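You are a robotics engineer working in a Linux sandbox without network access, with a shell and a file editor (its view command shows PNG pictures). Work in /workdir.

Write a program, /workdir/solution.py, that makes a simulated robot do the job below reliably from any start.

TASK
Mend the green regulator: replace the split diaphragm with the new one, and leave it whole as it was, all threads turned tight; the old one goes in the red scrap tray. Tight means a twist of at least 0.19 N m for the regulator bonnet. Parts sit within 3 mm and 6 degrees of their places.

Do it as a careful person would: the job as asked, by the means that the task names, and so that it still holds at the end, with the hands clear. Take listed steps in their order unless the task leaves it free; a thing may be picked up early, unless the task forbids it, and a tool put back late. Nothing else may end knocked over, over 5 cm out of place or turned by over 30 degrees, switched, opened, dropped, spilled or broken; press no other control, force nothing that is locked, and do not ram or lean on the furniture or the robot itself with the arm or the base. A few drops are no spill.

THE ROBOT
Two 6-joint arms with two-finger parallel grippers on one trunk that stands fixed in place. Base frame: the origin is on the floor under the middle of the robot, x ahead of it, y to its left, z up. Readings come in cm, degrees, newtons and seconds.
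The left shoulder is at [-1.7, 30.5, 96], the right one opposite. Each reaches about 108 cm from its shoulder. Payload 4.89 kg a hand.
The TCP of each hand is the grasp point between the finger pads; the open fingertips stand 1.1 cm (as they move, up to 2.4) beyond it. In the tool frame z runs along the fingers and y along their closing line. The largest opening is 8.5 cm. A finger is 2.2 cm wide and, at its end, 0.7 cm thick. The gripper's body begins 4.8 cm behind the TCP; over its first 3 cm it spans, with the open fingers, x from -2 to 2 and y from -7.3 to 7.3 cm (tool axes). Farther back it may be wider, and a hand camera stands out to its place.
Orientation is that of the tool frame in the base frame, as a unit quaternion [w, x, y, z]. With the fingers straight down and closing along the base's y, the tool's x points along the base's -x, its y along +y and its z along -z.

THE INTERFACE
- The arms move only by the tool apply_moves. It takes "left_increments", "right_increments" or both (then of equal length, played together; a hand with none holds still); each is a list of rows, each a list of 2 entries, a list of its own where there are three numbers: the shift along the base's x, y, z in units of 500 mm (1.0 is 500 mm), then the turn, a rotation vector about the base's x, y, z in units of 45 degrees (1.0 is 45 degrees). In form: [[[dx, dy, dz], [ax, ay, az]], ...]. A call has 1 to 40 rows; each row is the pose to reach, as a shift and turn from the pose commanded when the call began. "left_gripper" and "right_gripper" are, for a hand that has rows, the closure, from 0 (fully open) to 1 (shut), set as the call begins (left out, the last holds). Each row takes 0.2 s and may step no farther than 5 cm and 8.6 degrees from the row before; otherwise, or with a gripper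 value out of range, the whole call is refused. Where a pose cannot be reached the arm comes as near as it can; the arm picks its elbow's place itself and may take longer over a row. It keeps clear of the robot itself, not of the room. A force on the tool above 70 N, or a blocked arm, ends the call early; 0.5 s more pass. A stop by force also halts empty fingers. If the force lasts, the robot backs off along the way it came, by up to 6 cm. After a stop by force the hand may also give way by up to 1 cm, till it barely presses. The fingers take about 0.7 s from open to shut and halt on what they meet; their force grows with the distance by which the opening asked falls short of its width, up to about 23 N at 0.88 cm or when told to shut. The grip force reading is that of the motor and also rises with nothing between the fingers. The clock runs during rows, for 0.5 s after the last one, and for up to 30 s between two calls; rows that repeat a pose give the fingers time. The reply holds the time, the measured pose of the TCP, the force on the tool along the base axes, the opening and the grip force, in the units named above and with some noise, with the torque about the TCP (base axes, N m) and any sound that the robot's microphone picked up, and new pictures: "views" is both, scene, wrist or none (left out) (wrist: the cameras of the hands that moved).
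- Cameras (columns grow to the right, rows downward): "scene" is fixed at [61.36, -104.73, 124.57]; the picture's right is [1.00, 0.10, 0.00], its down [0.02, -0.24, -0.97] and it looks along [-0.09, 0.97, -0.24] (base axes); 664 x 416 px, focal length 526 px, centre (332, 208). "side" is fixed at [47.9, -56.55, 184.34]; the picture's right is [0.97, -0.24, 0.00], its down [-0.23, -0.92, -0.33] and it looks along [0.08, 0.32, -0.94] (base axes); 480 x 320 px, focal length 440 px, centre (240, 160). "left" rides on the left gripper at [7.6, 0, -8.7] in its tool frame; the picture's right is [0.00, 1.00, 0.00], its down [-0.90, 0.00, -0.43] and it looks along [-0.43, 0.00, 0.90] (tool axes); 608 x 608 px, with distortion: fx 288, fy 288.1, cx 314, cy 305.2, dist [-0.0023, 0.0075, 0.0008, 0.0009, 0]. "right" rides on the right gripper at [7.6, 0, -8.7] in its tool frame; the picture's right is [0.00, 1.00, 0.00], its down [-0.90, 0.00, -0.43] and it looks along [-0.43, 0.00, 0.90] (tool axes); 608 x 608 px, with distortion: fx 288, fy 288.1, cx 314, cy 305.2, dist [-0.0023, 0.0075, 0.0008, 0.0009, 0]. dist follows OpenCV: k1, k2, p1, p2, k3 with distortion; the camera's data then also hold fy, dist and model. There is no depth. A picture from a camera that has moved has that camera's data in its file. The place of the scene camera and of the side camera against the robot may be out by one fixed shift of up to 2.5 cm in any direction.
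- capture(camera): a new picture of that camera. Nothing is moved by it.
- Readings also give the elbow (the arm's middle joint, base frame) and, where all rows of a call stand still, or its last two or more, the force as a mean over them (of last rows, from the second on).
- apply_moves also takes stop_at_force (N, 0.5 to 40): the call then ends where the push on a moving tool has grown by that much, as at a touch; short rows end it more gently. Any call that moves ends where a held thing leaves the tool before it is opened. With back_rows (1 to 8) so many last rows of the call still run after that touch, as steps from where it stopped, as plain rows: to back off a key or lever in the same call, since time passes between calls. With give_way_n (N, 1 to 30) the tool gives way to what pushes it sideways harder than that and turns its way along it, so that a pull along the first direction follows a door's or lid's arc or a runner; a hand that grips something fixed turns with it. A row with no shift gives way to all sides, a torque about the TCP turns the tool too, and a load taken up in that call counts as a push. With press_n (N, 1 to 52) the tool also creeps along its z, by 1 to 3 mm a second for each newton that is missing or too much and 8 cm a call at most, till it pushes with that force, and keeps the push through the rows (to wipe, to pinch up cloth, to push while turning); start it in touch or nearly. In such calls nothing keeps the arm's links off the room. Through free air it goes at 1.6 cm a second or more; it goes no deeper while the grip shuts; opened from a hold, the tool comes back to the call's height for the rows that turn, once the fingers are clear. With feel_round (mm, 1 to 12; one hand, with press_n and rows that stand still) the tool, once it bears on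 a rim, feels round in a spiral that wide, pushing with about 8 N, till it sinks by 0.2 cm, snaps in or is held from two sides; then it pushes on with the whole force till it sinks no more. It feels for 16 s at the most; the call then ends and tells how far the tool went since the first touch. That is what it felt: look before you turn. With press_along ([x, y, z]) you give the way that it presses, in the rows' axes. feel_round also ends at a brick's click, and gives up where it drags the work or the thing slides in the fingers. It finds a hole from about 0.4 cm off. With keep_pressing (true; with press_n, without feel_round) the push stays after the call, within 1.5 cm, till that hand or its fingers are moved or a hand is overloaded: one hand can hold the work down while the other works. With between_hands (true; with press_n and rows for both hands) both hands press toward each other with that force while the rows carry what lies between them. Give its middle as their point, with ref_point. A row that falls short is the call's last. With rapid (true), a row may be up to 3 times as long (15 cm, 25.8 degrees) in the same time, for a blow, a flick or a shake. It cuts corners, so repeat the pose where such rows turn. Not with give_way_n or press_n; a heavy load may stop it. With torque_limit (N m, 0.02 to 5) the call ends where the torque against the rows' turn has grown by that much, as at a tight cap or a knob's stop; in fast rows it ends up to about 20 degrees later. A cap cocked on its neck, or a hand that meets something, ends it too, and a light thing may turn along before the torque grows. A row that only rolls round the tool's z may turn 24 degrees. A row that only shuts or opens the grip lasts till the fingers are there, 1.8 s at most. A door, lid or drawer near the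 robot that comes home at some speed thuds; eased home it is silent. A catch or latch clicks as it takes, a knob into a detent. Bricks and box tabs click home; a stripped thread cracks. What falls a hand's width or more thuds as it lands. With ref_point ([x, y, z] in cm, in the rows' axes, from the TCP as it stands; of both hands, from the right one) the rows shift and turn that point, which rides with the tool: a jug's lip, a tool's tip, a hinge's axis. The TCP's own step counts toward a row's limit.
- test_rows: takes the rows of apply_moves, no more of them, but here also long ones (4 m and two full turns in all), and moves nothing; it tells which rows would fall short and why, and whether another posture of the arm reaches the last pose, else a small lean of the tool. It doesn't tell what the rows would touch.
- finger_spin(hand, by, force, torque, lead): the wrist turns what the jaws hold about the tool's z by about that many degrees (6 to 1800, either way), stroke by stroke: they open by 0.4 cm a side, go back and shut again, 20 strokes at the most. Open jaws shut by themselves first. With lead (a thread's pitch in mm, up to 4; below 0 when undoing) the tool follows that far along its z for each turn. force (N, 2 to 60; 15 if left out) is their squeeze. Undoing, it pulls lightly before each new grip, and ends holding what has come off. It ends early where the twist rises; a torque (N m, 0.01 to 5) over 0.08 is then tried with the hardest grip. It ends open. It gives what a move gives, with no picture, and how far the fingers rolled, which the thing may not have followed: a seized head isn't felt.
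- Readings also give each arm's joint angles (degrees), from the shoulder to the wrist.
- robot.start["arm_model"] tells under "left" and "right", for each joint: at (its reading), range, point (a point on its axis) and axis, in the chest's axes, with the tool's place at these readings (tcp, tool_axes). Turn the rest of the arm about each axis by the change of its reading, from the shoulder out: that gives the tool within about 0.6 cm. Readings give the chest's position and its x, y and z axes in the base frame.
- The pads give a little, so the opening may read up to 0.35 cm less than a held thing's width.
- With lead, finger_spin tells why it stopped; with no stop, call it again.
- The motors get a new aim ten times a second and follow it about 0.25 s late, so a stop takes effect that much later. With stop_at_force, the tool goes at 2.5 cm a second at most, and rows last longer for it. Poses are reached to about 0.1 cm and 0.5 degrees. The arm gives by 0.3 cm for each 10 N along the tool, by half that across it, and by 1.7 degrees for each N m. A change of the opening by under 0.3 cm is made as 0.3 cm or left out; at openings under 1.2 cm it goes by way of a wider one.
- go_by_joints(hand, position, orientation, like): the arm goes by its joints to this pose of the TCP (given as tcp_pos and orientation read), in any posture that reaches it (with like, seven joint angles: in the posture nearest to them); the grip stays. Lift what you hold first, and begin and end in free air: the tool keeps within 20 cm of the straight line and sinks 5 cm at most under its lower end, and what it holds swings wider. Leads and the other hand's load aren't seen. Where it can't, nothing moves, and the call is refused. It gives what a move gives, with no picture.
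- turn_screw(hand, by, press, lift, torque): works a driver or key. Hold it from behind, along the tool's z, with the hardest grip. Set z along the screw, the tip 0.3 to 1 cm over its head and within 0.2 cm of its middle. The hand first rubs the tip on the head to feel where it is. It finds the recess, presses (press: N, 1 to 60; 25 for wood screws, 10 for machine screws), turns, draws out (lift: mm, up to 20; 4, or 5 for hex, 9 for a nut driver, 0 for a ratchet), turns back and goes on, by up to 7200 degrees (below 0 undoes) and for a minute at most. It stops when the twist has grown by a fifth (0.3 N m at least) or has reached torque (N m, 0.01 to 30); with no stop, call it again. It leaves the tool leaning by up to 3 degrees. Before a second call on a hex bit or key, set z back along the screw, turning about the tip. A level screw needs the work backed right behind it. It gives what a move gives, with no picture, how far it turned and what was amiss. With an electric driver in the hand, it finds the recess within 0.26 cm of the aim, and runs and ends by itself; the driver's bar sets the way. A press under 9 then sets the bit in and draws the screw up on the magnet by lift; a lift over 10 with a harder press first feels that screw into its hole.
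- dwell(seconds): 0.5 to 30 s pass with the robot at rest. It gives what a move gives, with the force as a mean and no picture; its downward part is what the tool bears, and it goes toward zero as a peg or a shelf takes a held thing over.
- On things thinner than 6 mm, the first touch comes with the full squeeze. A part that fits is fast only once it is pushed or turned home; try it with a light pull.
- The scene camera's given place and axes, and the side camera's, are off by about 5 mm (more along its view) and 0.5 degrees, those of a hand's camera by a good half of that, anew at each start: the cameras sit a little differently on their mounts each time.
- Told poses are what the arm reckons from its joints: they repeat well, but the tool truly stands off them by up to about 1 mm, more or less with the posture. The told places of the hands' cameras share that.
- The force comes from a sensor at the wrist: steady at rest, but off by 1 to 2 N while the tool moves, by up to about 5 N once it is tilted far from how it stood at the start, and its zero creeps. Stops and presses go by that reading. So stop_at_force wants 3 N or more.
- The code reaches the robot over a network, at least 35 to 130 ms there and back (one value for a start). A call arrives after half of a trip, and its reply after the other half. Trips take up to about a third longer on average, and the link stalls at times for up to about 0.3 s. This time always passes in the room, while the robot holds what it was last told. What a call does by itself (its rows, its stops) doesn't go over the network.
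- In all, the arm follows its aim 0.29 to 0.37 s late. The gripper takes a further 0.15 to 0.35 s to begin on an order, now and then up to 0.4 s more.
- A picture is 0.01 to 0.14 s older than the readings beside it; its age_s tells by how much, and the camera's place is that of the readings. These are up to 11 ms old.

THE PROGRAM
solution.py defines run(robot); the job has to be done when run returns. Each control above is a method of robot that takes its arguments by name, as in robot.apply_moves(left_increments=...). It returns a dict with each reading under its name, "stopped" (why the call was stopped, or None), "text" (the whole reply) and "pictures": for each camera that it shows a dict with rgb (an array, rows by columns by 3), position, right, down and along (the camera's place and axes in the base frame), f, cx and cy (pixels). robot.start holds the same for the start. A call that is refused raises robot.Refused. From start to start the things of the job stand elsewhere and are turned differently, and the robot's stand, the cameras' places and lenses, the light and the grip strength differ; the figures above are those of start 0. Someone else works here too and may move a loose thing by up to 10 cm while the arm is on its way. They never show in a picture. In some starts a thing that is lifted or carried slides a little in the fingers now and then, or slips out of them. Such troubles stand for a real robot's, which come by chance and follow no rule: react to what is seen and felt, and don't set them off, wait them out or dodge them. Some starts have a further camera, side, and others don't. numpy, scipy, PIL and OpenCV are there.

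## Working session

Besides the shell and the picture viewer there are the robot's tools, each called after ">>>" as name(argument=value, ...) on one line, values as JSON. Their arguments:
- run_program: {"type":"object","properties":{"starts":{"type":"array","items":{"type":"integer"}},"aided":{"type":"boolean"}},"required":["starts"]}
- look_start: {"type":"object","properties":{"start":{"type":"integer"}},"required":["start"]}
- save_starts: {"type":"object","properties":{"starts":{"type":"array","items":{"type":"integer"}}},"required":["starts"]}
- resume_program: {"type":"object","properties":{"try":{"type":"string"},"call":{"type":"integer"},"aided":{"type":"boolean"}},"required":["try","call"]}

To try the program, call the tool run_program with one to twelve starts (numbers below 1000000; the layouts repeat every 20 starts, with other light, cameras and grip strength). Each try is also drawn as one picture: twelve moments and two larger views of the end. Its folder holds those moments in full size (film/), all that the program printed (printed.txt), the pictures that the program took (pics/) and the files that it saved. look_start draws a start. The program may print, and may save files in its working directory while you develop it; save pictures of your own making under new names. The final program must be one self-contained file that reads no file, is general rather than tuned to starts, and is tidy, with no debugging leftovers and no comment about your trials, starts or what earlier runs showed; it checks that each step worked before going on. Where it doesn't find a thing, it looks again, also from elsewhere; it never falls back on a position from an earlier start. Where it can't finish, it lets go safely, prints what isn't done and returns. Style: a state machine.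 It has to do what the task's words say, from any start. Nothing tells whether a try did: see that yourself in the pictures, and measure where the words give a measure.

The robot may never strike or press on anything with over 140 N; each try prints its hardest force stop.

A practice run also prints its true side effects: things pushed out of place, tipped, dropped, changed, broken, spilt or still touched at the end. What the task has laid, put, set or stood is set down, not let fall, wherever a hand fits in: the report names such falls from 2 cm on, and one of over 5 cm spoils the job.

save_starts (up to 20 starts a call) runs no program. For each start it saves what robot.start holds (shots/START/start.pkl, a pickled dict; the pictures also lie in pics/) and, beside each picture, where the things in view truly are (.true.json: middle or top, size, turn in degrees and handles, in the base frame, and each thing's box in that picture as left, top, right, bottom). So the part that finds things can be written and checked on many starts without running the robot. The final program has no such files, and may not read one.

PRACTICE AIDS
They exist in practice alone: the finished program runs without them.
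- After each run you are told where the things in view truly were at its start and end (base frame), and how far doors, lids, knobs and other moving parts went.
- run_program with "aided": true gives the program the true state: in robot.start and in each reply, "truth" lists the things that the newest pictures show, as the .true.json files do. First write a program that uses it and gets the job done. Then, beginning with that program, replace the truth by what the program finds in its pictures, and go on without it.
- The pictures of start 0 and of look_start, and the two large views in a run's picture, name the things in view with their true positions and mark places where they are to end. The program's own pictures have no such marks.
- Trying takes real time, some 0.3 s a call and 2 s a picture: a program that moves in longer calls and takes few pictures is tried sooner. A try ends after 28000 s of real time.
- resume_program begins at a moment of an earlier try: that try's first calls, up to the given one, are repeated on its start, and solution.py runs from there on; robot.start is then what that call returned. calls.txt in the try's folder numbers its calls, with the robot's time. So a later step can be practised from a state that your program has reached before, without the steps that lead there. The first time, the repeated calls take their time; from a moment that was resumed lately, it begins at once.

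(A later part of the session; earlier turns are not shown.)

```bash
cd /workdir && ls && wc -l src/*.py dev/*.py && cat src/a_parts.py src/b_vision.py
```

```text
dev
pics
runs
shots
solution.py
src
start0
   281 src/a_parts.py
   318 src/b_vision.py
   194 src/c_scene.py
   157 src/d_arm.py
   134 src/e_plans.py
   486 src/f_job.py
   164 dev/aided.py
    31 dev/colstat.py
    38 dev/core0.py
    74 dev/hooks.py
    64 dev/lib.py
    12 dev/mont.py
    58 dev/off.py
    17 dev/ov.py
     3 dev/pk.py
    24 dev/rect.py
    32 dev/shapefit.py
    16 dev/sheet.py
     8 dev/t1.py
     8 dev/t10.py
    11 dev/t11.py
    24 dev/t2.py
    28 dev/t3.py
    28 dev/t4.py
    12 dev/t5.py
    16 dev/t6.py
    18 dev/t7.py
    15 dev/t8.py
     9 dev/t9.py
  2280 total
"""Replace the split diaphragm of the green regulator.

One arm does the work, guided by the camera on its hand.  It unscrews the bonnet,
parks the inner parts on the bench, lays the old diaphragm in the scrap tray, builds
the regulator up again on the new diaphragm and screws the bonnet tight.

Lengths are in cm, angles in degrees, forces in N and torques in N m.
"""
from collections import Counter
from dataclasses import dataclass, replace
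from enum import Enum, auto
from functools import cached_property
from itertools import product, takewhile

import cv2
import numpy as np
from scipy.ndimage import gaussian_filter1d
from scipy.optimize import least_squares
from scipy.spatial.transform import Rotation

UP = np.array([0.0, 0.0, 1.0])
LEVEL = np.array([1.0, 1.0, 0.0])


class Trouble(Exception):
    """The job cannot go on."""


class Dropped(Exception):
    """The part is no longer between the fingers."""


# ------------------------------------------------------------------ geometry

def heading(angle):
    return np.array([np.cos(np.radians(angle)), np.sin(np.radians(angle)), 0.0])


def bearing(vector):
    return float(np.degrees(np.arctan2(vector[1], vector[0])))


def wrapped(angle):
    return (angle + 180) % 360 - 180


def length(vector):
    return np.linalg.norm(vector, axis=-1)


def level_axes(angle):
    """Axes, as columns, that are turned by this angle about the vertical."""
    return np.column_stack([heading(angle), heading(angle + 90), UP])


def lattice(*ticks):
    return np.stack(np.meshgrid(*ticks, indexing='ij'), axis=-1)


def rings(profile, count=60):
    """Points on the circles (radius, height) round the z axis."""
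    angles = np.linspace(0, 2 * np.pi, count, endpoint=False)
    return np.concatenate([np.column_stack([r * np.cos(angles), r * np.sin(angles), np.full(count, h)])
                           for r, h in profile])


def gap_beyond(*excess):
    """Signed distance to a solid, from how far a point lies beyond each pair of its faces."""
    return np.sqrt(sum(np.maximum(e, 0) ** 2 for e in excess)) + np.minimum(np.maximum.reduce(excess), 0)


def gap_to_box(points, middle, half):
    return gap_beyond(*(np.abs(points - middle) - half).T)


def gap_to_tube(points, inner, outer, low, high):
    radial, height = np.hypot(points[:, 0], points[:, 1]), points[:, 2]
    across = np.maximum(radial - outer, inner - radial) if inner else radial - outer
    return gap_beyond(across, np.maximum(height - high, low - height))


@dataclass(frozen=True, eq=False)
class Pose:
    """Where a round part is: the middle of its underside and the way its axis points."""
    foot: np.ndarray
    axis: np.ndarray = None

    def __post_init__(self):
        object.__setattr__(self, 'axis', UP if self.axis is None else self.axis / length(self.axis))

    @property
    def tilt(self):
        return float(np.degrees(np.arccos(np.clip(self.axis[2], -1, 1))))

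    @cached_property
    def axes(self):
        hinge = heading(bearing(self.axis) + 90)
        return Rotation.from_rotvec(hinge * self.tilt, degrees=True).as_matrix()

    def at(self, height):
        return self.foot + height * self.axis

    def place(self, points):
        return self.foot + points @ self.axes.T


@dataclass(frozen=True, eq=False)
class Stance:
    """A pose of the hand.  The fingers close along a level line.

    At no tilt they point down and the camera looks along the yaw; a tilt swings the
    fingertips towards the yaw and brings the camera lower.
    """
    position: np.ndarray
    yaw: float
    tilt: float = 0.0

    @cached_property
    def axes(self):
        return Rotation.from_euler('ZY', [self.yaw, 180 - self.tilt], degrees=True).as_matrix()

    def shifted(self, shift):
        return replace(self, position=self.position + shift)

    def backed(self, distance):
        return self.shifted(-distance * self.axes[:, 2])

    def at_height(self, z):
        return replace(self, position=self.position * LEVEL + z * UP)

    def place(self, points):
        return self.position + points @ self.axes.T

    def carry(self, hold):
        """The pose of a part that has the pose `hold` in the tool's frame."""
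        return Pose(self.place(hold.foot), self.axes @ hold.axis)

    def hold_of(self, pose):
        return Pose((pose.foot - self.position) @ self.axes, pose.axis @ self.axes)

    def way_to(self, goal, step=3.5, turn=7.0):
        """Evenly spaced stances up to the goal, without this one."""
        shift, yaw, tilt = goal.position - self.position, goal.yaw - self.yaw, goal.tilt - self.tilt
        count = int(np.ceil(max(length(shift) / step, np.hypot(yaw, tilt) / turn, 1)))
        return [Stance(self.position + f * shift, self.yaw + f * yaw, self.tilt + f * tilt)
                for f in np.arange(1, count + 1) / count]


def path(*corners, step=3.5):
    """Stances along straight lines through the corners, without the first."""
    return [stance for start, end in zip(corners, corners[1:]) for stance in start.way_to(end, step)]


# ------------------------------------------------------------------ the parts

@dataclass(frozen=True, eq=False)
class Part:
    """A round part of the regulator.  Its own heights count from its foot."""
    name: str
    layer: int          # its place in the stack, from below
    pieces: tuple       # convex pieces from the foot up: (colour, ((radius, height), ...))
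    seat: float         # height of its foot over the bench when it is in its place
    entry: float        # the same, where it begins to enter that place
    width: float        # thickness where it is gripped
    waist: float        # height of the middle of the gripped stretch
    tips: float         # height that the fingertips go down to

    @cached_property
    def profile(self):
        return np.array([circle for _, circles in self.pieces for circle in circles])

    @cached_property
    def radius(self):
        return self.profile[:, 0].max()

    @cached_property
    def height(self):
        return self.profile[:, 1].max()

    @cached_property
    def colour(self):
        return self.pieces[0][0]

    @cached_property
    def core(self):
        """Height of the middle of its widest stretch."""
        return self.profile[self.profile[:, 0] == self.radius, 1].mean()

    @cached_property
    def piece_points(self):
        return [rings(circles) for _, circles in self.pieces]

    @cached_property
    def skin(self):
        return rings(self.profile, 16)

    def middle(self, pose):
        return pose.at(self.height / 2)

    def top(self, pose):
        return pose.place(self.skin)[:, 2].max()

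    def bottom(self, pose):
        return pose.place(self.skin)[:, 2].min()

    def gap(self, pose, points):
        """Distance of points from the part, each piece taken as the cone frustum that it spans."""
        local = (points - pose.foot) @ pose.axes
        gaps = []
        for _, circles in self.pieces:
            radii, heights = np.array(circles).T
            gaps.append(gap_to_tube(local, 0, np.interp(local[:, 2], heights, radii), heights[0], heights[-1]))
        return np.min(gaps, axis=0)


def diaphragm(name, colour):
    return Part(name, 0, ((colour, ((3.13, 0.0), (3.13, 0.23))),
                          ('brass', ((0.49, 0.23), (0.49, 2.3), (0.39, 2.4)))),
                seat=8.8, entry=9.6, width=1.0, waist=1.4, tips=0.5)


OLD = diaphragm('split diaphragm', 'brown')
NEW = diaphragm('new diaphragm', 'black')
PLATE = Part('pressure plate', 1, (('metal', ((2.16, 0.0), (2.16, 0.22))),
                                   ('neutral', ((0.85, 0.22), (0.85, 1.2), (0.68, 1.38)))),
             seat=9.0, entry=11.2, width=1.69, waist=0.9, tips=0.4)
SPRING = Part('range spring', 2, (('red', ((1.11, 0.0), (1.2, 0.11), (1.2, 3.14), (1.11, 3.25))),),
              seat=9.2, entry=11.2, width=2.47, waist=2.2, tips=1.2)
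BUTTON = Part('spring button', 3, (('cream', ((0.75, 0.0), (0.85, 0.72))),
                                   ('cream', ((1.33, 0.72), (1.33, 1.49), (1.22, 1.6)))),
              seat=11.8, entry=12.5, width=2.66, waist=1.15, tips=0.7)
BONNET = Part('bonnet', 4, (('green', ((4.15, 0.0), (4.15, 0.86), (1.9, 2.8))),
                            ('green', ((1.98, 2.8), (1.98, 5.0), (1.86, 5.15))),
                            ('neutral', ((0.9, 5.2),))),
              seat=8.9, entry=13.4, width=3.93, waist=4.1, tips=3.15)

AS_FOUND = (OLD, PLATE, SPRING, BUTTON, BONNET)
MENDED = (NEW, PLATE, SPRING, BUTTON, BONNET)

# Spans the whole regulator above its stand, from the point of the bench under its axis.
REGULATOR_HULL = rings([(3.2, 3), (4.3, BONNET.seat), (4.3, BONNET.seat + 1), (2.1, BONNET.seat + BONNET.height)])

THREAD_PITCH = 0.15
THREAD_LENGTH = 0.45
SNUG_TWIST = 0.12       # the bonnet has begun to bear
FIRM_TWIST = 0.25       # well over the 0.19 that the job asks for
FULL_TWIST = 0.40       # the bonnet is right home


# ------------------------------------------------------------------ the hand

FULL_OPENING = 8.5
OVERVIEW_HEIGHT = 123   # the hands pass over all that is on the bench at this height


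def fingertip(opening):
    """How far the fingertips stand beyond the tool point."""
    return float(np.interp(opening, (1.7, 2.9, 4.25, 5.9, 8.5), (2.41, 2.34, 2.21, 1.9, 1.1)))


def finger_blocks(opening):
    """Corners, in the tool's frame, of convex blocks that enclose the fingers and their links."""
    face, tip = opening / 2, fingertip(opening)
    pad = product((-1.1, 1.1), (face, face + 0.7), (tip, tip - 3.8))
    back = product((-1.2, 1.2), (face + 0.3, face + 1.5), (tip - 0.6, tip - 4.5))
    links = [*product((-2, 2), (face - 0.1, face + 3.4), (tip - 4.2,)), *product((-2, 2), (0, 7.3), (-8,))]
    blocks = [np.array(list(block)) for block in (pad, back, links)]
    return blocks + [block * (1, -1, 1) for block in blocks]


def hand_points(opening):
    """Points over the outside of the hand, in the tool's frame; all but the fingers with a margin."""
    face, tip = opening / 2, fingertip(opening)
    half = [*product((-1.1, 0, 1.1), (face, face + 0.7), (tip,)),
            *product((-1.2, 0, 1.2), (face, face + 0.75, face + 1.5), tip - np.array([0.6, 1.6, 2.6, 3.6]))]
    for outer, z in np.linspace((face + 3.7, tip - 4.4), (7.6, -9.8), 5):
        half += product((-2.3, 0, 2.3), np.linspace(0, outer, 5), (min(z, -2.3),))
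    half += product((-5.9, -4.3, -2.7), (0.8, 2.4), (-8.0, -10.5, -13.0))
    half += product((4.5, 6.0, 7.5, 9.0, 10.6), (0.6, 1.8), (-8.0, -10.2, -12.6))
    wrist = rings([(4.3, -10), (4.3, -13), (4.5, -16)] + [(7.0, -z) for z in (20, 24, 28, 32)], 14)
    return np.concatenate([half, np.array(half) * (1, -1, 1), wrist])


# ------------------------------------------------------------------ seeing

# Bounds on log(red / green), log(blue / green) and log brightness, the bench being grey of brightness 1.
COLOURS = {
    'bench': [((-0.08, -0.055, -0.60), (0.07, 0.08, 0.50))],
    'green': [((-2.00, -1.00, -2.00), (-0.27, -0.17, 1.00))],
    'red': [((0.38, -0.60, -2.00), (2.00, 0.15, 1.00))],
    'brass': [((0.04, -2.00, -1.50), (0.45, -0.40, 1.00))],
    'brown': [((0.11, -0.46, -1.20), (0.38, -0.18, 0.30))],
    'black': [((-0.14, -0.14, -2.50), (0.14, 0.14, -0.50))],
    'cream': [((-0.10, -0.22, 0.18), (0.12, 0.10, 2.00))],
    'metal': [((-0.08, -0.24, -0.80), (0.14, -0.04, 2.00)), ((-0.12, -0.24, 0.30), (0.14, 0.12, 2.00))],
    'neutral': [((-0.16, -0.30, -1.00), (0.20, 0.12, 2.00))],
}
COLOUR_FRINGE = (0.06, 0.06, 0.2)
SURE = 0.6              # share of its outline that a picture has to bear out for a part to count as seen


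def traits(rgb):
    red, green, blue = np.moveaxis(np.log(rgb + 0.05), -1, 0)
    return red - green, blue - green, (red + green + blue) / 3


def likeness(rgb, colour):
    """From 0 to 1, how well pixels match a named colour."""
    values = traits(rgb)
    return np.max([np.prod([np.clip(np.minimum(value - low, high - value) / fringe + 0.5, 0, 1)
                            for value, low, high, fringe in zip(values, *bounds, COLOUR_FRINGE)], axis=0)
                   for bounds in COLOURS[colour]], axis=0)


class View:
    """A picture and the camera that took it."""

    def __init__(self, picture, mount_error=(0,) * 6):
        self.picture = picture
        self.rgb = picture['rgb'].astype(np.float32) / 128
        self.size = np.array(self.rgb.shape[1::-1])
        self.hidden = np.zeros(self.rgb.shape[:2], np.uint8)
        self.remount(mount_error)

    def remount(self, error):
        """Correct the told place of the camera by a shift and a turn in its own axes."""
        told = np.column_stack([self.picture[name] for name in ('right', 'down', 'along')])
        self.position = self.picture['position'] + told @ error[:3]
        self.axes = told @ Rotation.from_rotvec(error[3:], degrees=True).as_matrix()

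    def depth(self, points):
        return np.maximum((points - self.position) @ self.axes[:, 2], 0.01)

    def project(self, points):
        lens = self.picture
        x, y = np.moveaxis((points - self.position) @ self.axes[:, :2], -1, 0) / self.depth(points)
        k1, k2, p1, p2, k3 = lens.get('dist', (0,) * 5)
        r2 = np.minimum(x * x + y * y, 4)
        gain = 1 + r2 * (k1 + r2 * (k2 + r2 * k3))
        x, y = x * gain + 2 * p1 * x * y + p2 * (r2 + 2 * x * x), y * gain + 2 * p2 * x * y + p1 * (r2 + 2 * y * y)
        return np.stack([lens['f'] * x + lens['cx'], lens.get('fy', lens['f']) * y + lens['cy']], axis=-1)

    def mask(self, points):
        """The pixels covered by the convex solid that these points span, and a margin."""
        covered, points = np.zeros_like(self.hidden), points[self.depth(points) > 1]
        if len(points):
            hull = cv2.convexHull(np.round(self.project(points)).astype(np.int32))
            cv2.polylines(cv2.fillConvexPoly(covered, hull, 1), [hull], True, 1, 5)
        return covered

    def hide(self, points):
        self.hidden |= self.mask(points)

    def shows(self, pixels):
        inside = np.clip(pixels, 2, self.size - 3)
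        column, row = np.moveaxis(np.round(inside).astype(int), -1, 0)
        return (inside == pixels).all(axis=-1) & (self.hidden[row, column] == 0)

    def sample(self, pixels):
        grid = pixels.reshape(len(pixels), -1, 2).astype(np.float32)
        rgb = cv2.remap(self.rgb, grid, None, cv2.INTER_LINEAR, borderMode=cv2.BORDER_REPLICATE)
        return rgb.reshape(pixels.shape[:-1] + (3,))

    def balance(self, bench_points):
        """Scale the colours so that the bench is grey of brightness 1."""
        pixels = self.project(bench_points)
        rgb = self.sample(pixels)[self.shows(pixels)] + 0.01
        rgb = rgb[rgb.max(axis=1) < 1.5 * rgb.min(axis=1)]
        if len(rgb) >= 20:
            self.rgb /= np.median(rgb / rgb[:, 1:2], axis=0) * np.median(rgb[:, 1])


def mosaic(views, points):
    """Mean colour at a grid of points over the views that show each, and whether any does."""
    total, count = 0.0, 0
    for view in views:
        pixels = view.project(points)
        shown = view.shows(pixels)
        total, count = total + shown[..., None] * view.sample(pixels), count + shown
    return total / np.maximum(count, 1)[..., None], count > 0


def blobs(views, points, colour, radius, count, ignore=None):
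    """The points that all views together show best as the middle of a blob of this colour and size.

    What shows on the flat thing spanned by the points `ignore` doesn't count.
    """
    votes = np.zeros(len(points))
    for view in views:
        usable = (view.hidden if ignore is None else view.hidden | view.mask(ignore)) == 0
        rgb = cv2.blur(view.rgb, (3, 3))
        layers = [likeness(rgb, colour), *(value / fringe for value, fringe in zip(traits(rgb), COLOUR_FRINGE)), 1]
        table = cv2.integral(np.dstack([usable * layer for layer in layers]).astype(float))
        pixels = view.project(points)
        shown = view.shows(pixels)
        pixels, size = pixels[shown], view.picture['f'] * radius / view.depth(points[shown])[:, None]

        def box_sums(scale):
            left, top = np.clip(np.round(pixels - scale * size), 0, view.size).astype(int).T
            right, bottom = np.clip(np.round(pixels + scale * size) + 1, 0, view.size).astype(int).T
            return table[bottom, right] - table[top, right] - table[bottom, left] + table[top, left]

        core, ring = box_sums(0.85), box_sums(1.7) - box_sums(1.15)
        filled = np.clip(core[:, -1] / (1.7 * size[:, 0]) ** 2, 0, 1)
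        core, ring = (sums[:, :-1] / np.maximum(sums[:, -1:], 1) for sums in (core, ring))
        contrast = length(core[:, 1:] - ring[:, 1:])
        votes[shown] += filled * (core[:, 0] - 0.7 * ring[:, 0]) * contrast / (contrast + 1)
    found = []
    while len(found) < count and len(votes) and votes.max() > 0.05:
        found.append(points[votes.argmax()])
        votes[length(points - found[-1]) < 1.5 * radius] = 0
    return found


def outline(view, part, pose):
    """Points along the outline of each piece of a part that its other pieces leave in sight.

    Gives the points, the outward normals in the picture, and the piece that each belongs to.
    """
    hulls = []
    for local in part.piece_points:
        points = pose.place(local)
        pixels = view.project(points)
        order = cv2.convexHull(pixels.astype(np.float32), returnPoints=False)[:, 0]
        points, pixels = points[order], pixels[order]
        sides = np.roll(pixels, -1, axis=0) - pixels
        lengths = np.maximum(length(sides), 1e-6)
        normals = sides[:, ::-1] * (1, -1) / lengths[:, None]
        run = np.concatenate([[0], np.cumsum(lengths)])
        stations = np.linspace(0, run[-1], int(np.clip(run[-1] / 3, 16, 72)), endpoint=False)
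        side = np.searchsorted(run, stations, 'right') - 1
        share = ((stations - run[side]) / lengths[side])[:, None]
        samples = points[side] * (1 - share) + np.roll(points, -1, axis=0)[side] * share
        hulls.append((samples, normals[side], normals, (normals * pixels).sum(axis=1)))
    eye = (view.position - pose.foot) @ pose.axis
    result = []
    for i, (samples, normals, _, _) in enumerate(hulls):
        pixels, clear = view.project(samples), np.ones(len(samples), bool)
        for k, (_, _, walls, offsets) in enumerate(hulls):
            in_front = (eye > part.pieces[max(i, k)][1][0][1]) == (k > i)
            if k != i and (in_front or part.pieces[k][0] == part.pieces[i][0]):
                clear &= (pixels @ walls.T - offsets).max(axis=1) > 1.5
        result.append((samples[clear], normals[clear], np.full(clear.sum(), i)))
    return [np.concatenate(column) for column in zip(*result)]


@dataclass
class Edges:
    """What a picture shows along the outline of a part."""
    points: np.ndarray      # on the outline
    normals: np.ndarray     # outward, in the picture
    offsets: np.ndarray     # of the edge found, in pixels along the normal
    merits: np.ndarray      # from 0 to 1: how sharp that edge is and how right the colour inside it
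    in_sight: float         # share of the outline that nothing hides


def find_edges(view, part, pose, reach, scene=None):
    """Look for the part's edges up to `reach` pixels from where this pose puts them."""
    points, normals, owners = outline(view, part, pose)
    pixels = view.project(points)
    seen = view.shows(pixels)
    if scene is not None and seen.any():
        seen[seen] = scene.in_sight(points[seen], view.position, part)
    if seen.sum() < 6:
        return Edges(np.zeros((0, 3)), np.zeros((0, 2)), np.zeros(0), np.zeros(0), 0.0)
    points, normals, owners, pixels = points[seen], normals[seen], owners[seen], pixels[seen]
    steps = np.arange(-reach - 3, reach + 3.1, 0.5)
    lines = pixels[:, None] + steps[:, None] * normals[:, None]
    along = (normals[:, ::-1] * (1, -1))[:, None]
    rgb = (view.sample(lines - along) + view.sample(lines) + view.sample(lines + along)) / 3
    slope = 2 * length(gaussian_filter1d(rgb, 1.5, axis=1, order=1))
    match = np.zeros(slope.shape)
    for i, (colour, _) in enumerate(part.pieces):
        match[owners == i] = likeness(rgb[owners == i], colour)
    inside = np.maximum(np.roll(match, 3, axis=1), np.roll(match, 6, axis=1))
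    crest = (slope >= np.roll(slope, 1, axis=1)) & (slope > np.roll(slope, -1, axis=1))
    merit = inside * np.clip(slope / 0.03 - 0.5, 0, 1) * crest * (np.abs(steps) <= reach) * view.shows(lines)
    appeal = merit * np.sqrt(slope) * (1 - 0.5 * np.roll(match, -5, axis=1)) * np.exp(-(steps / reach) ** 2)
    rows, best = np.arange(len(points)), np.clip(appeal.argmax(axis=1), 1, len(steps) - 2)
    before, peak, after = (slope[rows, best + k] for k in (-1, 0, 1))
    offsets = steps[best] + np.clip(0.25 * (before - after) / np.minimum(before - 2 * peak + after, -1e-9), -0.5, 0.5)
    return Edges(points, normals, offsets, merit[rows, best], float(seen.mean()))


@dataclass
class Sighting:
    pose: Pose
    score: float            # share of the outline in sight that the pictures bear out
    in_sight: float

    @property
    def sure(self):
        return self.score >= SURE


UNSEEN = Sighting(None, 0.0, 0.0)


def freedom(shifts, turns=()):
    """The ways a pose may vary, each as long as the variation to be expected."""
    return np.array([[*shift, 0, 0, 0] for shift in shifts] + [[0, 0, 0, *np.radians(turn)] for turn in turns])


SLIDING = freedom(np.diag([1.0, 1.0, 0])[:2])
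SHIFTING = freedom(np.eye(3))
TUMBLING = freedom(np.eye(3), 25 * np.eye(3))


def fit(views, part, pose, ways, scene=None, reaches=(7, 5, 3, 2)):
    """Move a pose in the given ways till the part's outline lies on the edges in the pictures."""
    spent = np.zeros(len(ways) + 1)
    for reach in reaches:
        pivot, slopes, offsets, merits = pose.at(part.waist), [], [], []
        for view in views:
            edges = find_edges(view, part, pose, reach, scene)
            motions = ways[:, None, :3] + np.cross(ways[:, None, 3:], edges.points - pivot)
            flow = (view.project(edges.points + 0.01 * motions) - view.project(edges.points)) / 0.01
            swelling = np.full(len(edges.points), 0.3)      # blur makes a part look a little larger or smaller
            slopes.append(np.column_stack([*(flow * edges.normals).sum(axis=-1), swelling]))
            offsets.append(edges.offsets - 0.3 * spent[-1])
            merits.append(edges.merits)
        slopes, offsets, merits = np.concatenate(slopes), np.concatenate(offsets), np.concatenate(merits)
        if merits.sum() < 4:
            return Sighting(pose, 0.0, len(merits) and edges.in_sight)
        step = np.zeros(len(spent))
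        for tolerance in (reach, reach / 2, reach / 4, reach / 4):
            weights = merits / (1 + ((offsets - slopes @ step) / tolerance) ** 2) * 100 / len(merits)
            step = np.linalg.solve(slopes.T * weights @ slopes + np.eye(len(spent)), slopes.T * weights @ offsets - spent)
        spent += step
        shift, turn = np.split(step[:-1] @ ways, 2)
        axis = Rotation.from_rotvec(turn).apply(pose.axis)
        pose = Pose(pivot + shift - part.waist * axis, axis)
    found = [find_edges(view, part, pose, 3, scene) for view in views]
    in_sight = float(np.mean([edges.in_sight for edges in found]))
    agreement = np.concatenate([edges.merits * np.exp(-(edges.offsets / 1.5) ** 2) for edges in found])
    return Sighting(pose, float(agreement.mean() * min(in_sight / 0.5, 1)) if in_sight else 0.0, in_sight)


def best_fit(views, part, guesses, ways, scene=None):
    """Fit from several guesses, and go on with the most promising."""
    rough = [fit(views, part, guess, ways, scene, reaches=(9, 5)) for guess in guesses]
    rough.sort(key=lambda sighting: -sighting.score)
    fine = [fit(views, part, sighting.pose, ways, scene) for sighting in rough[:4]]
    return max(fine, key=lambda sighting: sighting.score, default=UNSEEN)


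def sight_bonnet(views, hints):
    """Fit the bonnet near points at which there is something green."""
    guesses = [Pose(point + rise * UP) for point in hints for rise in (-2, 1, 4)]
    near = [fit(views, BONNET, guess, 2 * SHIFTING, reaches=(24, 16, 10)).pose for guess in guesses]
    return best_fit(views, BONNET, near, SHIFTING)


def slid_pose(view, part, stance, hold):
    """The pose of a held part if the view clearly shows that it has slid in the fingers, else None."""
    x, y, z = stance.axes.T
    as_taken = fit([view], part, stance.carry(hold), freedom([0.02 * x, 0.02 * y, 0.04 * z]), reaches=(3, 2))
    guesses = [stance.shifted(-drop * UP).carry(hold) for drop in (0, 0.4, 0.8, 1.2)]
    slid = best_fit([view], part, guesses, freedom([0.06 * x, 0.02 * y, 0.4 * z], [2 * y]))
    return slid.pose if slid.sure and slid.score > as_taken.score + 0.2 else None


def nozzle_bearing(views, origin):
    """The way the green nozzle points from the regulator that stands at this origin."""
    for view in views:
        view.hide(origin + REGULATOR_HULL)
    around = np.array([rings([(radius, 7.3)], 360) for radius in (5.2, 5.6, 6.0)])
    rgb, seen = mosaic(views, origin + around)
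    green = gaussian_filter1d((likeness(rgb, 'green') * seen).mean(axis=0), 3, mode='wrap')
    return wrapped(float(np.argmax(green - np.maximum(np.roll(green, 12), np.roll(green, -12)))))


def calibrate(views, bonnet_foot):
    """The hand camera's mount error and the bonnet's place, from views of it from several sides.

    The bonnet's height is taken as known.
    """
    unknowns = np.zeros(8)

    def foot_at(values):
        return bonnet_foot + (*values[6:], 0)

    for reach in (12, 8, 5, 3, 2):
        foot = foot_at(unknowns)
        found = [find_edges(view, BONNET, Pose(foot), reach) for view in views]
        targets = [view.project(e.points) + e.offsets[:, None] * e.normals for view, e in zip(views, found)]

        def misfit(values):
            terms = [values[:6] / 0.3]
            for view, edges, target in zip(views, found, targets):
                view.remount(values[:6])
                errors = view.project(edges.points + foot_at(values) - foot) - target
                terms.append((errors * edges.normals).sum(axis=1) * edges.merits)
            return np.concatenate(terms)

        unknowns = least_squares(misfit, unknowns, loss='cauchy', f_scale=max(reach / 6, 0.4), max_nfev=12).x
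        for view in views:
            view.remount(unknowns[:6])
    return unknowns[:6], foot_at(unknowns)
```

```bash
cd /workdir && cat src/c_scene.py src/d_arm.py
```

```text
# ------------------------------------------------------------------ the bench and what stands on it

class Scene:
    """What is known of the bench.  Its frame has the regulator's axis at bench level as its
    origin, x along the regulator's nozzle and y towards the back."""

    CELL = 0.4
    BODY_TUBES = ((0, 1.5, 0, 3.2), (0, 2.8, 3.2, 6), (0, 3.2, 6, 8.3), (0, 3.75, 8.3, 8.7), (3.22, 3.75, 8.3, 9.6))
    BODY_BOXES = (((0, 0, 0.3), (5.4, 4.5, 0.3)), ((4.8, 0, 7.3), (1.85, 0.55, 0.55)),
                  ((0, -3.6, 5.1), (1.5, 1.2, 0.5)),
                  *(((x, y, 0.7), (0.6, 0.6, 0.3)) for x in (-4.2, 4.2) for y in (-3.3, 3.3)))
    TRAY_HALF = np.array([7.0, 6.0])
    TRAY_WALL, TRAY_FLOOR, TRAY_RIM = 0.5, 0.4, 3.0
    LEAFLET_HALF_WIDTH, LEAFLET_TOP, LEAFLET_DEPTH, LEAFLET_LEAN = 21.5, 27.0, 20.0, 20.0

    def __init__(self, origin, angle):
        self.origin, self.axes, self.back = origin, level_axes(angle), wrapped(angle + 90)
        self.grid = self.place(lattice(np.arange(-44, 44, self.CELL), np.arange(-26, 34, self.CELL), [0.0])[:, :, 0])
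        self.bench_points = self.place(lattice(np.arange(-25, 25.0), np.arange(-12, 2.0), [0.0]).reshape(-1, 3))
        self.to_edge = None         # for each cell of the grid, how far it lies within the bench top
        self.tray = None            # middle at bench level and axes
        # The middle of the leaflet's foot, its axes and half its width; till it is seen, as near as it can be.
        self.leaflet = self.place((0, 4.5, 0)), self.axes, 40.0
        self.poses = {part: self.seat(part) for part in AS_FOUND}

    def place(self, points):
        return self.origin + np.asarray(points, float) @ self.axes.T

    def seat(self, part):
        return Pose(self.origin + part.seat * UP)

    def socket(self, part):
        """Where a part's foot is set down: the plate's round the diaphragm's stud, the bonnet's atop its thread."""
        centre = self.poses[NEW].foot if part is PLATE else self.origin
        return centre * LEVEL + (self.origin[2] + part.seat + THREAD_LENGTH * (part is BONNET)) * UP

    # ---- mapping

    def map_bench(self, views):
        """Find the rectangle of the bench top; tell whether it was seen."""
        rgb, seen = mosaic(views, self.grid)
        bare = (likeness(cv2.blur(rgb, (3, 3)), 'bench') > 0.5) & seen
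        bare = cv2.morphologyEx(bare.astype(np.uint8), cv2.MORPH_OPEN, np.ones((7, 7), np.uint8))
        _, labels, sizes, _ = cv2.connectedComponentsWithStats(bare)
        bare = (bare > 0) & (sizes[labels, cv2.CC_STAT_AREA] * self.CELL ** 2 > 80)
        if not bare.any():
            return False
        spans = [np.flatnonzero(counts > 0.3 * counts.max()) for counts in (bare.sum(axis=1), bare.sum(axis=0))]
        low, high = np.array([(span[0], span[-1]) for span in spans]).T
        cells = lattice(*map(np.arange, bare.shape))
        self.to_edge = self.CELL * np.minimum(cells - low, high - cells).min(axis=-1)
        self.bench_points = self.grid[::3, ::3][bare[::3, ::3]]
        return True

    def map_leaflet(self, views):
        """Find the white leaflet's foot: the foremost long line behind the regulator at which it gets brighter."""
        rgb, seen = mosaic(views, self.grid)
        brightness = np.log(rgb.mean(axis=-1) + 0.05)
        step = np.roll(brightness, -1, axis=1) - np.roll(brightness, 1, axis=1)
        onset = (step > 0.12) & (step >= np.roll(step, 1, axis=1)) & (step > np.roll(step, -1, axis=1))
        onset &= np.roll(seen, 1, axis=1) & (np.roll(brightness, -2, axis=1) > 0.1)
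        points = self.grid[onset & ((self.grid - self.origin) @ self.axes[:, 1] > 0)]
        line, best = None, -np.inf
        for angle in self.back + np.arange(-30, 30.1, 1.0):
            depths = (points - self.origin) @ heading(angle)
            together = np.abs(depths[:, None] - depths) < self.CELL
            spans = np.minimum(together.sum(axis=1) * self.CELL, 2 * self.LEAFLET_HALF_WIDTH)
            merits = np.where(spans > 20, spans - 3 * depths, -np.inf)
            if merits.max(initial=-np.inf) > best:
                line, best = points[together[merits.argmax()]], merits.max()
        if line is not None:
            along = np.linalg.svd(line - line.mean(axis=0), full_matrices=False)[2][0]
            axes = level_axes(bearing(along * np.sign(along @ self.axes[:, 0])))
            ends = np.percentile((line - line.mean(axis=0)) @ axes[:, 0], (1, 99))
            spare = max(2 * self.LEAFLET_HALF_WIDTH - np.ptp(ends), 0)
            middle = line.mean(axis=0) + ends.mean() * axes[:, 0] - self.CELL * axes[:, 1]
            self.leaflet = middle, axes, np.ptp(ends) / 2 + spare + 0.5

    def find_tray(self, views):
        """Look for the tray's red rectangle at the height of its rim; tell whether it was seen."""
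        rgb, seen = mosaic(views, self.grid + self.TRAY_RIM * UP)
        evidence = ((2 * likeness(rgb, 'red') - 1) * seen).astype(np.float32)
        ticks = np.arange(-28, 29) * self.CELL
        best = 0.55, None
        for angle in np.arange(-90, 90, 3.0):
            beyond = (np.abs(lattice(ticks, ticks) @ level_axes(angle)[:2, :2]) - self.TRAY_HALF).max(axis=-1)
            inside, around = (beyond < 0) & (beyond > -2), (beyond >= 0) & (beyond < 1.6)
            kernel = (inside / inside.sum() - around / around.sum()) / 2
            response, in_sight = (cv2.filter2D(layer, -1, weights, borderType=cv2.BORDER_CONSTANT)
                                  for layer, weights in ((evidence, kernel), (seen.astype(np.float32), np.abs(kernel))))
            response /= np.maximum(in_sight, 0.65)
            if response.max() > best[0]:
                middle = self.grid.reshape(-1, 3)[response.argmax()]
                best = response.max(), (middle, self.axes @ level_axes(angle))
        self.tray = best[1] or self.tray
        return best[1] is not None

    def hunches(self, views, part):
        """Points over the bench and on the regulator at which the views show something like the part."""
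        ticks = np.arange(-4, 4.1, self.CELL)
        on_top = self.place(lattice(ticks, ticks, np.arange(9.0, 14)).reshape(-1, 3))
        points = np.concatenate([self.grid[self.to_edge > -2] + part.core * UP, on_top])
        points = points[self.gap(points, skip=[part]) > 0.1]
        return blobs(views, points, part.colour, part.radius, 4, self.leaflet_face())

    def standing_pose(self, part, point):
        """The part upright under a point: on the bench, in the tray or on its seat."""
        if self.headroom(point[None])[0] > 5:
            return Pose(point * LEVEL + self.seat(part).foot[2] * UP)
        return Pose(point - self.headroom(point[None])[0] * UP)

    def tumbled_poses(self, part, point):
        """Other ways in which the part may lie about a point."""
        axes = [UP, -UP] + [np.cos(tilt) * UP + np.sin(tilt) * heading(angle)
                            for tilt in np.radians((55, 90, 140)) for angle in range(0, 360, 45)]
        poses = [Pose(point - part.core * axis, axis) for axis in axes]
        if self.headroom(point[None])[0] > 5:
            return poses
        return [Pose(pose.foot - self.headroom(pose.place(part.skin)).min() * UP, pose.axis) for pose in poses]

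    def make_out(self, views, part, points):
        """How the part lies near one of these points; upright, unless the views clearly say otherwise."""
        upright = best_fit(views, part, [self.standing_pose(part, point) for point in points], SLIDING, self)
        tumbled = best_fit(views, part, [pose for point in points for pose in self.tumbled_poses(part, point)],
                           TUMBLING, self)
        return upright if upright.score > min(tumbled.score - 0.1, 0.75) else tumbled

    # ---- room

    def gap(self, points, skip=()):
        """Distance of points from all that stands on the bench, but for the parts to skip."""
        local = (points - self.origin) @ self.axes
        gaps = [gap_to_tube(local, *tube) for tube in self.BODY_TUBES]
        gaps += [gap_to_box(local, *box) for box in self.BODY_BOXES]
        gaps += [part.gap(pose, points) for part, pose in self.poses.items() if part not in skip]
        if self.tray:
            wall = np.abs(self.tray_depth(points) - self.TRAY_WALL / 2) - self.TRAY_WALL / 2
            gaps.append(gap_beyond(wall, local[:, 2] - self.TRAY_RIM))
        middle, axes, half_width = self.leaflet
        along, behind, height = ((points - middle) @ axes).T
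        lean = np.radians(self.LEAFLET_LEAN)
        gaps.append(gap_beyond(np.abs(along) - half_width, height * np.sin(lean) - behind * np.cos(lean),
                               height - self.LEAFLET_TOP, behind - self.LEAFLET_DEPTH))
        return np.min(gaps, axis=0)

    def headroom(self, points):
        """Height of points over the bench top, or over the tray's floor."""
        in_tray = self.tray_depth(points) > 0 if self.tray else 0
        return points[:, 2] - self.origin[2] - self.TRAY_FLOOR * in_tray

    def leaflet_face(self):
        """Points over the leaflet's printed face, whose pictures are easily taken for the parts."""
        middle, axes, half_width = self.leaflet
        points = lattice(np.linspace(-half_width, half_width, 25), [0.0], np.linspace(0, self.LEAFLET_TOP, 20))
        points[..., 1] = points[..., 2] * np.tan(np.radians(self.LEAFLET_LEAN))
        return middle + points.reshape(-1, 3) @ axes.T

    def tray_depth(self, points):
        """How far points lie within the tray's outline, seen from above."""
        middle, axes = self.tray
        return -gap_beyond(*(np.abs((points - middle) @ axes[:, :2]) - self.TRAY_HALF).T)

    def in_sight(self, points, eye, part):
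        """Which points of a part nothing else hides from the eye."""
        steps = np.array([0.25, 0.45, 0.65, 0.9, 1.3, 1.8, 2.4, 3.1, 4, 5, 6.2, 7.6, 9.2, 11])
        rays = (eye - points) / length(eye - points)[:, None]
        probes = points[:, None] + steps[:, None] * rays[:, None]
        beneath = [other for other in self.poses if other.layer < part.layer and self.seated(other)]
        gaps = self.gap(probes.reshape(-1, 3), skip=[part, *beneath])
        return gaps.reshape(len(points), -1).min(axis=1) > 0.03

    # ---- where the parts are

    def on_regulator(self, part):
        if part not in self.poses:
            return False
        offset = part.middle(self.poses[part]) - self.origin
        return length(offset[:2]) < 4.5 and offset[2] > 7

    def seated(self, part):
        if part not in self.poses:
            return False
        offset = self.poses[part].foot - self.seat(part).foot
        rise = 0.25 + THREAD_LENGTH * (part is BONNET)
        return length(offset[:2]) < 0.25 and -0.25 < offset[2] < rise and self.poses[part].tilt < 5

    def in_tray(self, part):
        if part not in self.poses or not self.tray:
            return False
        pose = self.poses[part]
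        low = part.bottom(pose) < self.origin[2] + self.TRAY_FLOOR + 0.5
        return low and self.tray_depth(pose.place(part.skin)).min() > 0


# ------------------------------------------------------------------ moving

class Arm:
    """One arm, moved from stance to stance."""

    TOOL_LENGTH, WRIST_LINK, WRIST_OFFSET, WRIST_RADIUS = 24.2, 10.0, 13.3, 6.5
    LEAST_STRETCH, MOST_STRETCH = 25.0, 79.5
    ROLL = 150              # how far the hand is rolled either way
    ROWS = 24               # in one call, which keeps it under half a turn

    def __init__(self, robot, hand):
        self.robot, self.hand, self.reply = robot, hand, robot.start
        self.side = 1 if hand == 'left' else -1
        self.base = np.add(robot.start['chest position'], robot.start['arm_model'][hand]['point'][0])
        self.grip_width = 0.0       # of what the fingers hold
        self.take_bearings()

    # ---- readings

    def reading(self, name):
        return self.reply[f'{self.hand}_{name}']

    @property
    def width(self):
        return self.reading('width')

    @property
    def twist(self):
        """The torque that resists a clockwise turn, seen from above."""
        return self.reading('ft_torque')[2]

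    @property
    def measured_axes(self):
        return Rotation.from_quat(np.roll(self.reading('orientation'), -1)).as_matrix()

    @property
    def measured(self):
        _, across, along = self.measured_axes.T
        joints = self.reading('joint angles')
        rolled = self.side * (joints[6] - joints[0])
        yaw = rolled + wrapped(bearing(across) - 90 - rolled)
        tilt = np.degrees(np.arctan2(along @ heading(yaw), -along[2]))
        return Stance(np.array(self.reading('tcp_pos'), float), yaw, tilt)

    def take_bearings(self):
        """Go on from where the hand really is."""
        self.stance = self.measured
        self.aim = self.stance.position, self.measured_axes

    # ---- reach

    def facing(self, point):
        """The way the arm's plane points when its wrist is over this point."""
        offset = (point - self.base) * LEVEL
        return bearing(offset) + self.side * np.degrees(np.arcsin(min(self.WRIST_OFFSET / length(offset), 1)))

    def wrist_joints(self, stance):
        """The middles of the three wrist joints, the one on the forearm last."""
        along = stance.axes[:, 2]
        third = stance.position - self.TOOL_LENGTH * along
        left = heading(self.facing(third) + 90)
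        link = np.cross(along, left)
        second = third - self.WRIST_LINK * link / length(link)
        return np.array([third, second, second + self.side * self.WRIST_OFFSET * left])

    def stretch(self, stance):
        return length(self.wrist_joints(stance)[-1] - self.base)

    def reaches(self, stance):
        roll = stance.yaw - self.facing(self.wrist_joints(stance)[0])
        return self.LEAST_STRETCH <= self.stretch(stance) <= self.MOST_STRETCH and abs(roll) <= self.ROLL

    def within_reach(self, stance):
        """The stance, drawn in towards the shoulder as far as need be."""
        inward = heading(bearing(self.base - stance.position))
        for _ in range(100):
            if self.stretch(stance) <= self.MOST_STRETCH:
                break
            stance = stance.shifted(0.5 * inward)
        return stance

    # ---- moves

    def follow(self, stances, **options):
        """Go through the stances; tell whether the hand got to the last without a stop."""
        for first in range(0, len(stances), self.ROWS):
            batch = stances[first:first + self.ROWS]
            position, axes = self.aim
            rows = [[((stance.position - position) / 50).tolist(),
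                     (Rotation.from_matrix(stance.axes @ axes.T).as_rotvec(degrees=True) / 45).tolist()]
                    for stance in batch]
            self.reply = self.robot.apply_moves(**{f'{self.hand}_increments': rows}, **options)
            self.stance = batch[-1]
            self.aim = self.stance.position, self.stance.axes
            halted = self.reply['stopped'] or length(self.measured.position - self.stance.position) > 0.8
            if halted or 'press_n' in options:
                self.take_bearings()
            if self.grip_width and (self.width < self.grip_width - 0.5 or 'left the tool' in str(self.reply['stopped'])):
                raise Dropped
            if halted:
                return False
        return True

    def move(self, goal, step=3.5, **options):
        return self.follow(self.stance.way_to(goal, step), **options)

    def creep(self, goal, step=0.5, force=4):
        """Move slowly and stop at a touch; tell whether the way was free."""
        return self.move(goal, step, stop_at_force=force)

    def settle(self, goal):
        """Move to the goal and take up the play of the joints."""
        self.move(goal, 1.0)
        for _ in range(4):
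            error = self.measured.position - goal.position
            if length(error * (1, 1, 0.5)) < 0.05:
                break
            self.aim = goal.position + 0.7 * error, goal.axes
            self.follow([goal])

    def screw(self, angle, rate=7.0, **options):
        """Turn anticlockwise about the vertical, following the bonnet's thread."""
        goal = replace(self.stance.shifted(THREAD_PITCH * angle / 360 * UP), yaw=self.stance.yaw + angle)
        return self.follow(self.stance.way_to(goal, turn=rate), **options)

    def set_fingers(self, opening):
        self.grip_width = 0.0
        closure = float(np.clip(1 - opening / FULL_OPENING, 0, 1))
        self.follow([self.stance] * 3, **{f'{self.hand}_gripper': closure})

    def open(self, opening):
        if self.grip_width or abs(self.width - opening) > 0.3:
            self.set_fingers(opening)
        if self.width < opening - 0.6:
            raise Trouble('the fingers do not open')

    def shut_on(self, width):
        """Grip; tell whether what the fingers met is this wide."""
        self.set_fingers(0)
        if abs(self.width - width) < 0.3:
            self.grip_width = self.width
        return self.grip_width > 0

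    def withdraw(self):
        """Rise and draw the hand back to its shoulder."""
        high = self.within_reach(self.stance.at_height(max(self.stance.position[2], OVERVIEW_HEIGHT)))
        outward = heading(bearing(high.position - self.base))
        self.follow(path(self.stance, high, Stance(self.base + 29 * outward + 32 * UP, 0)))

    def view(self, picture, mount_error=(0,) * 6):
        """The view of this hand's camera, with the fingers masked out."""
        view, stance = View(picture, mount_error), self.measured
        for block in finger_blocks(self.width):
            view.hide(stance.place(block))
        return view
```

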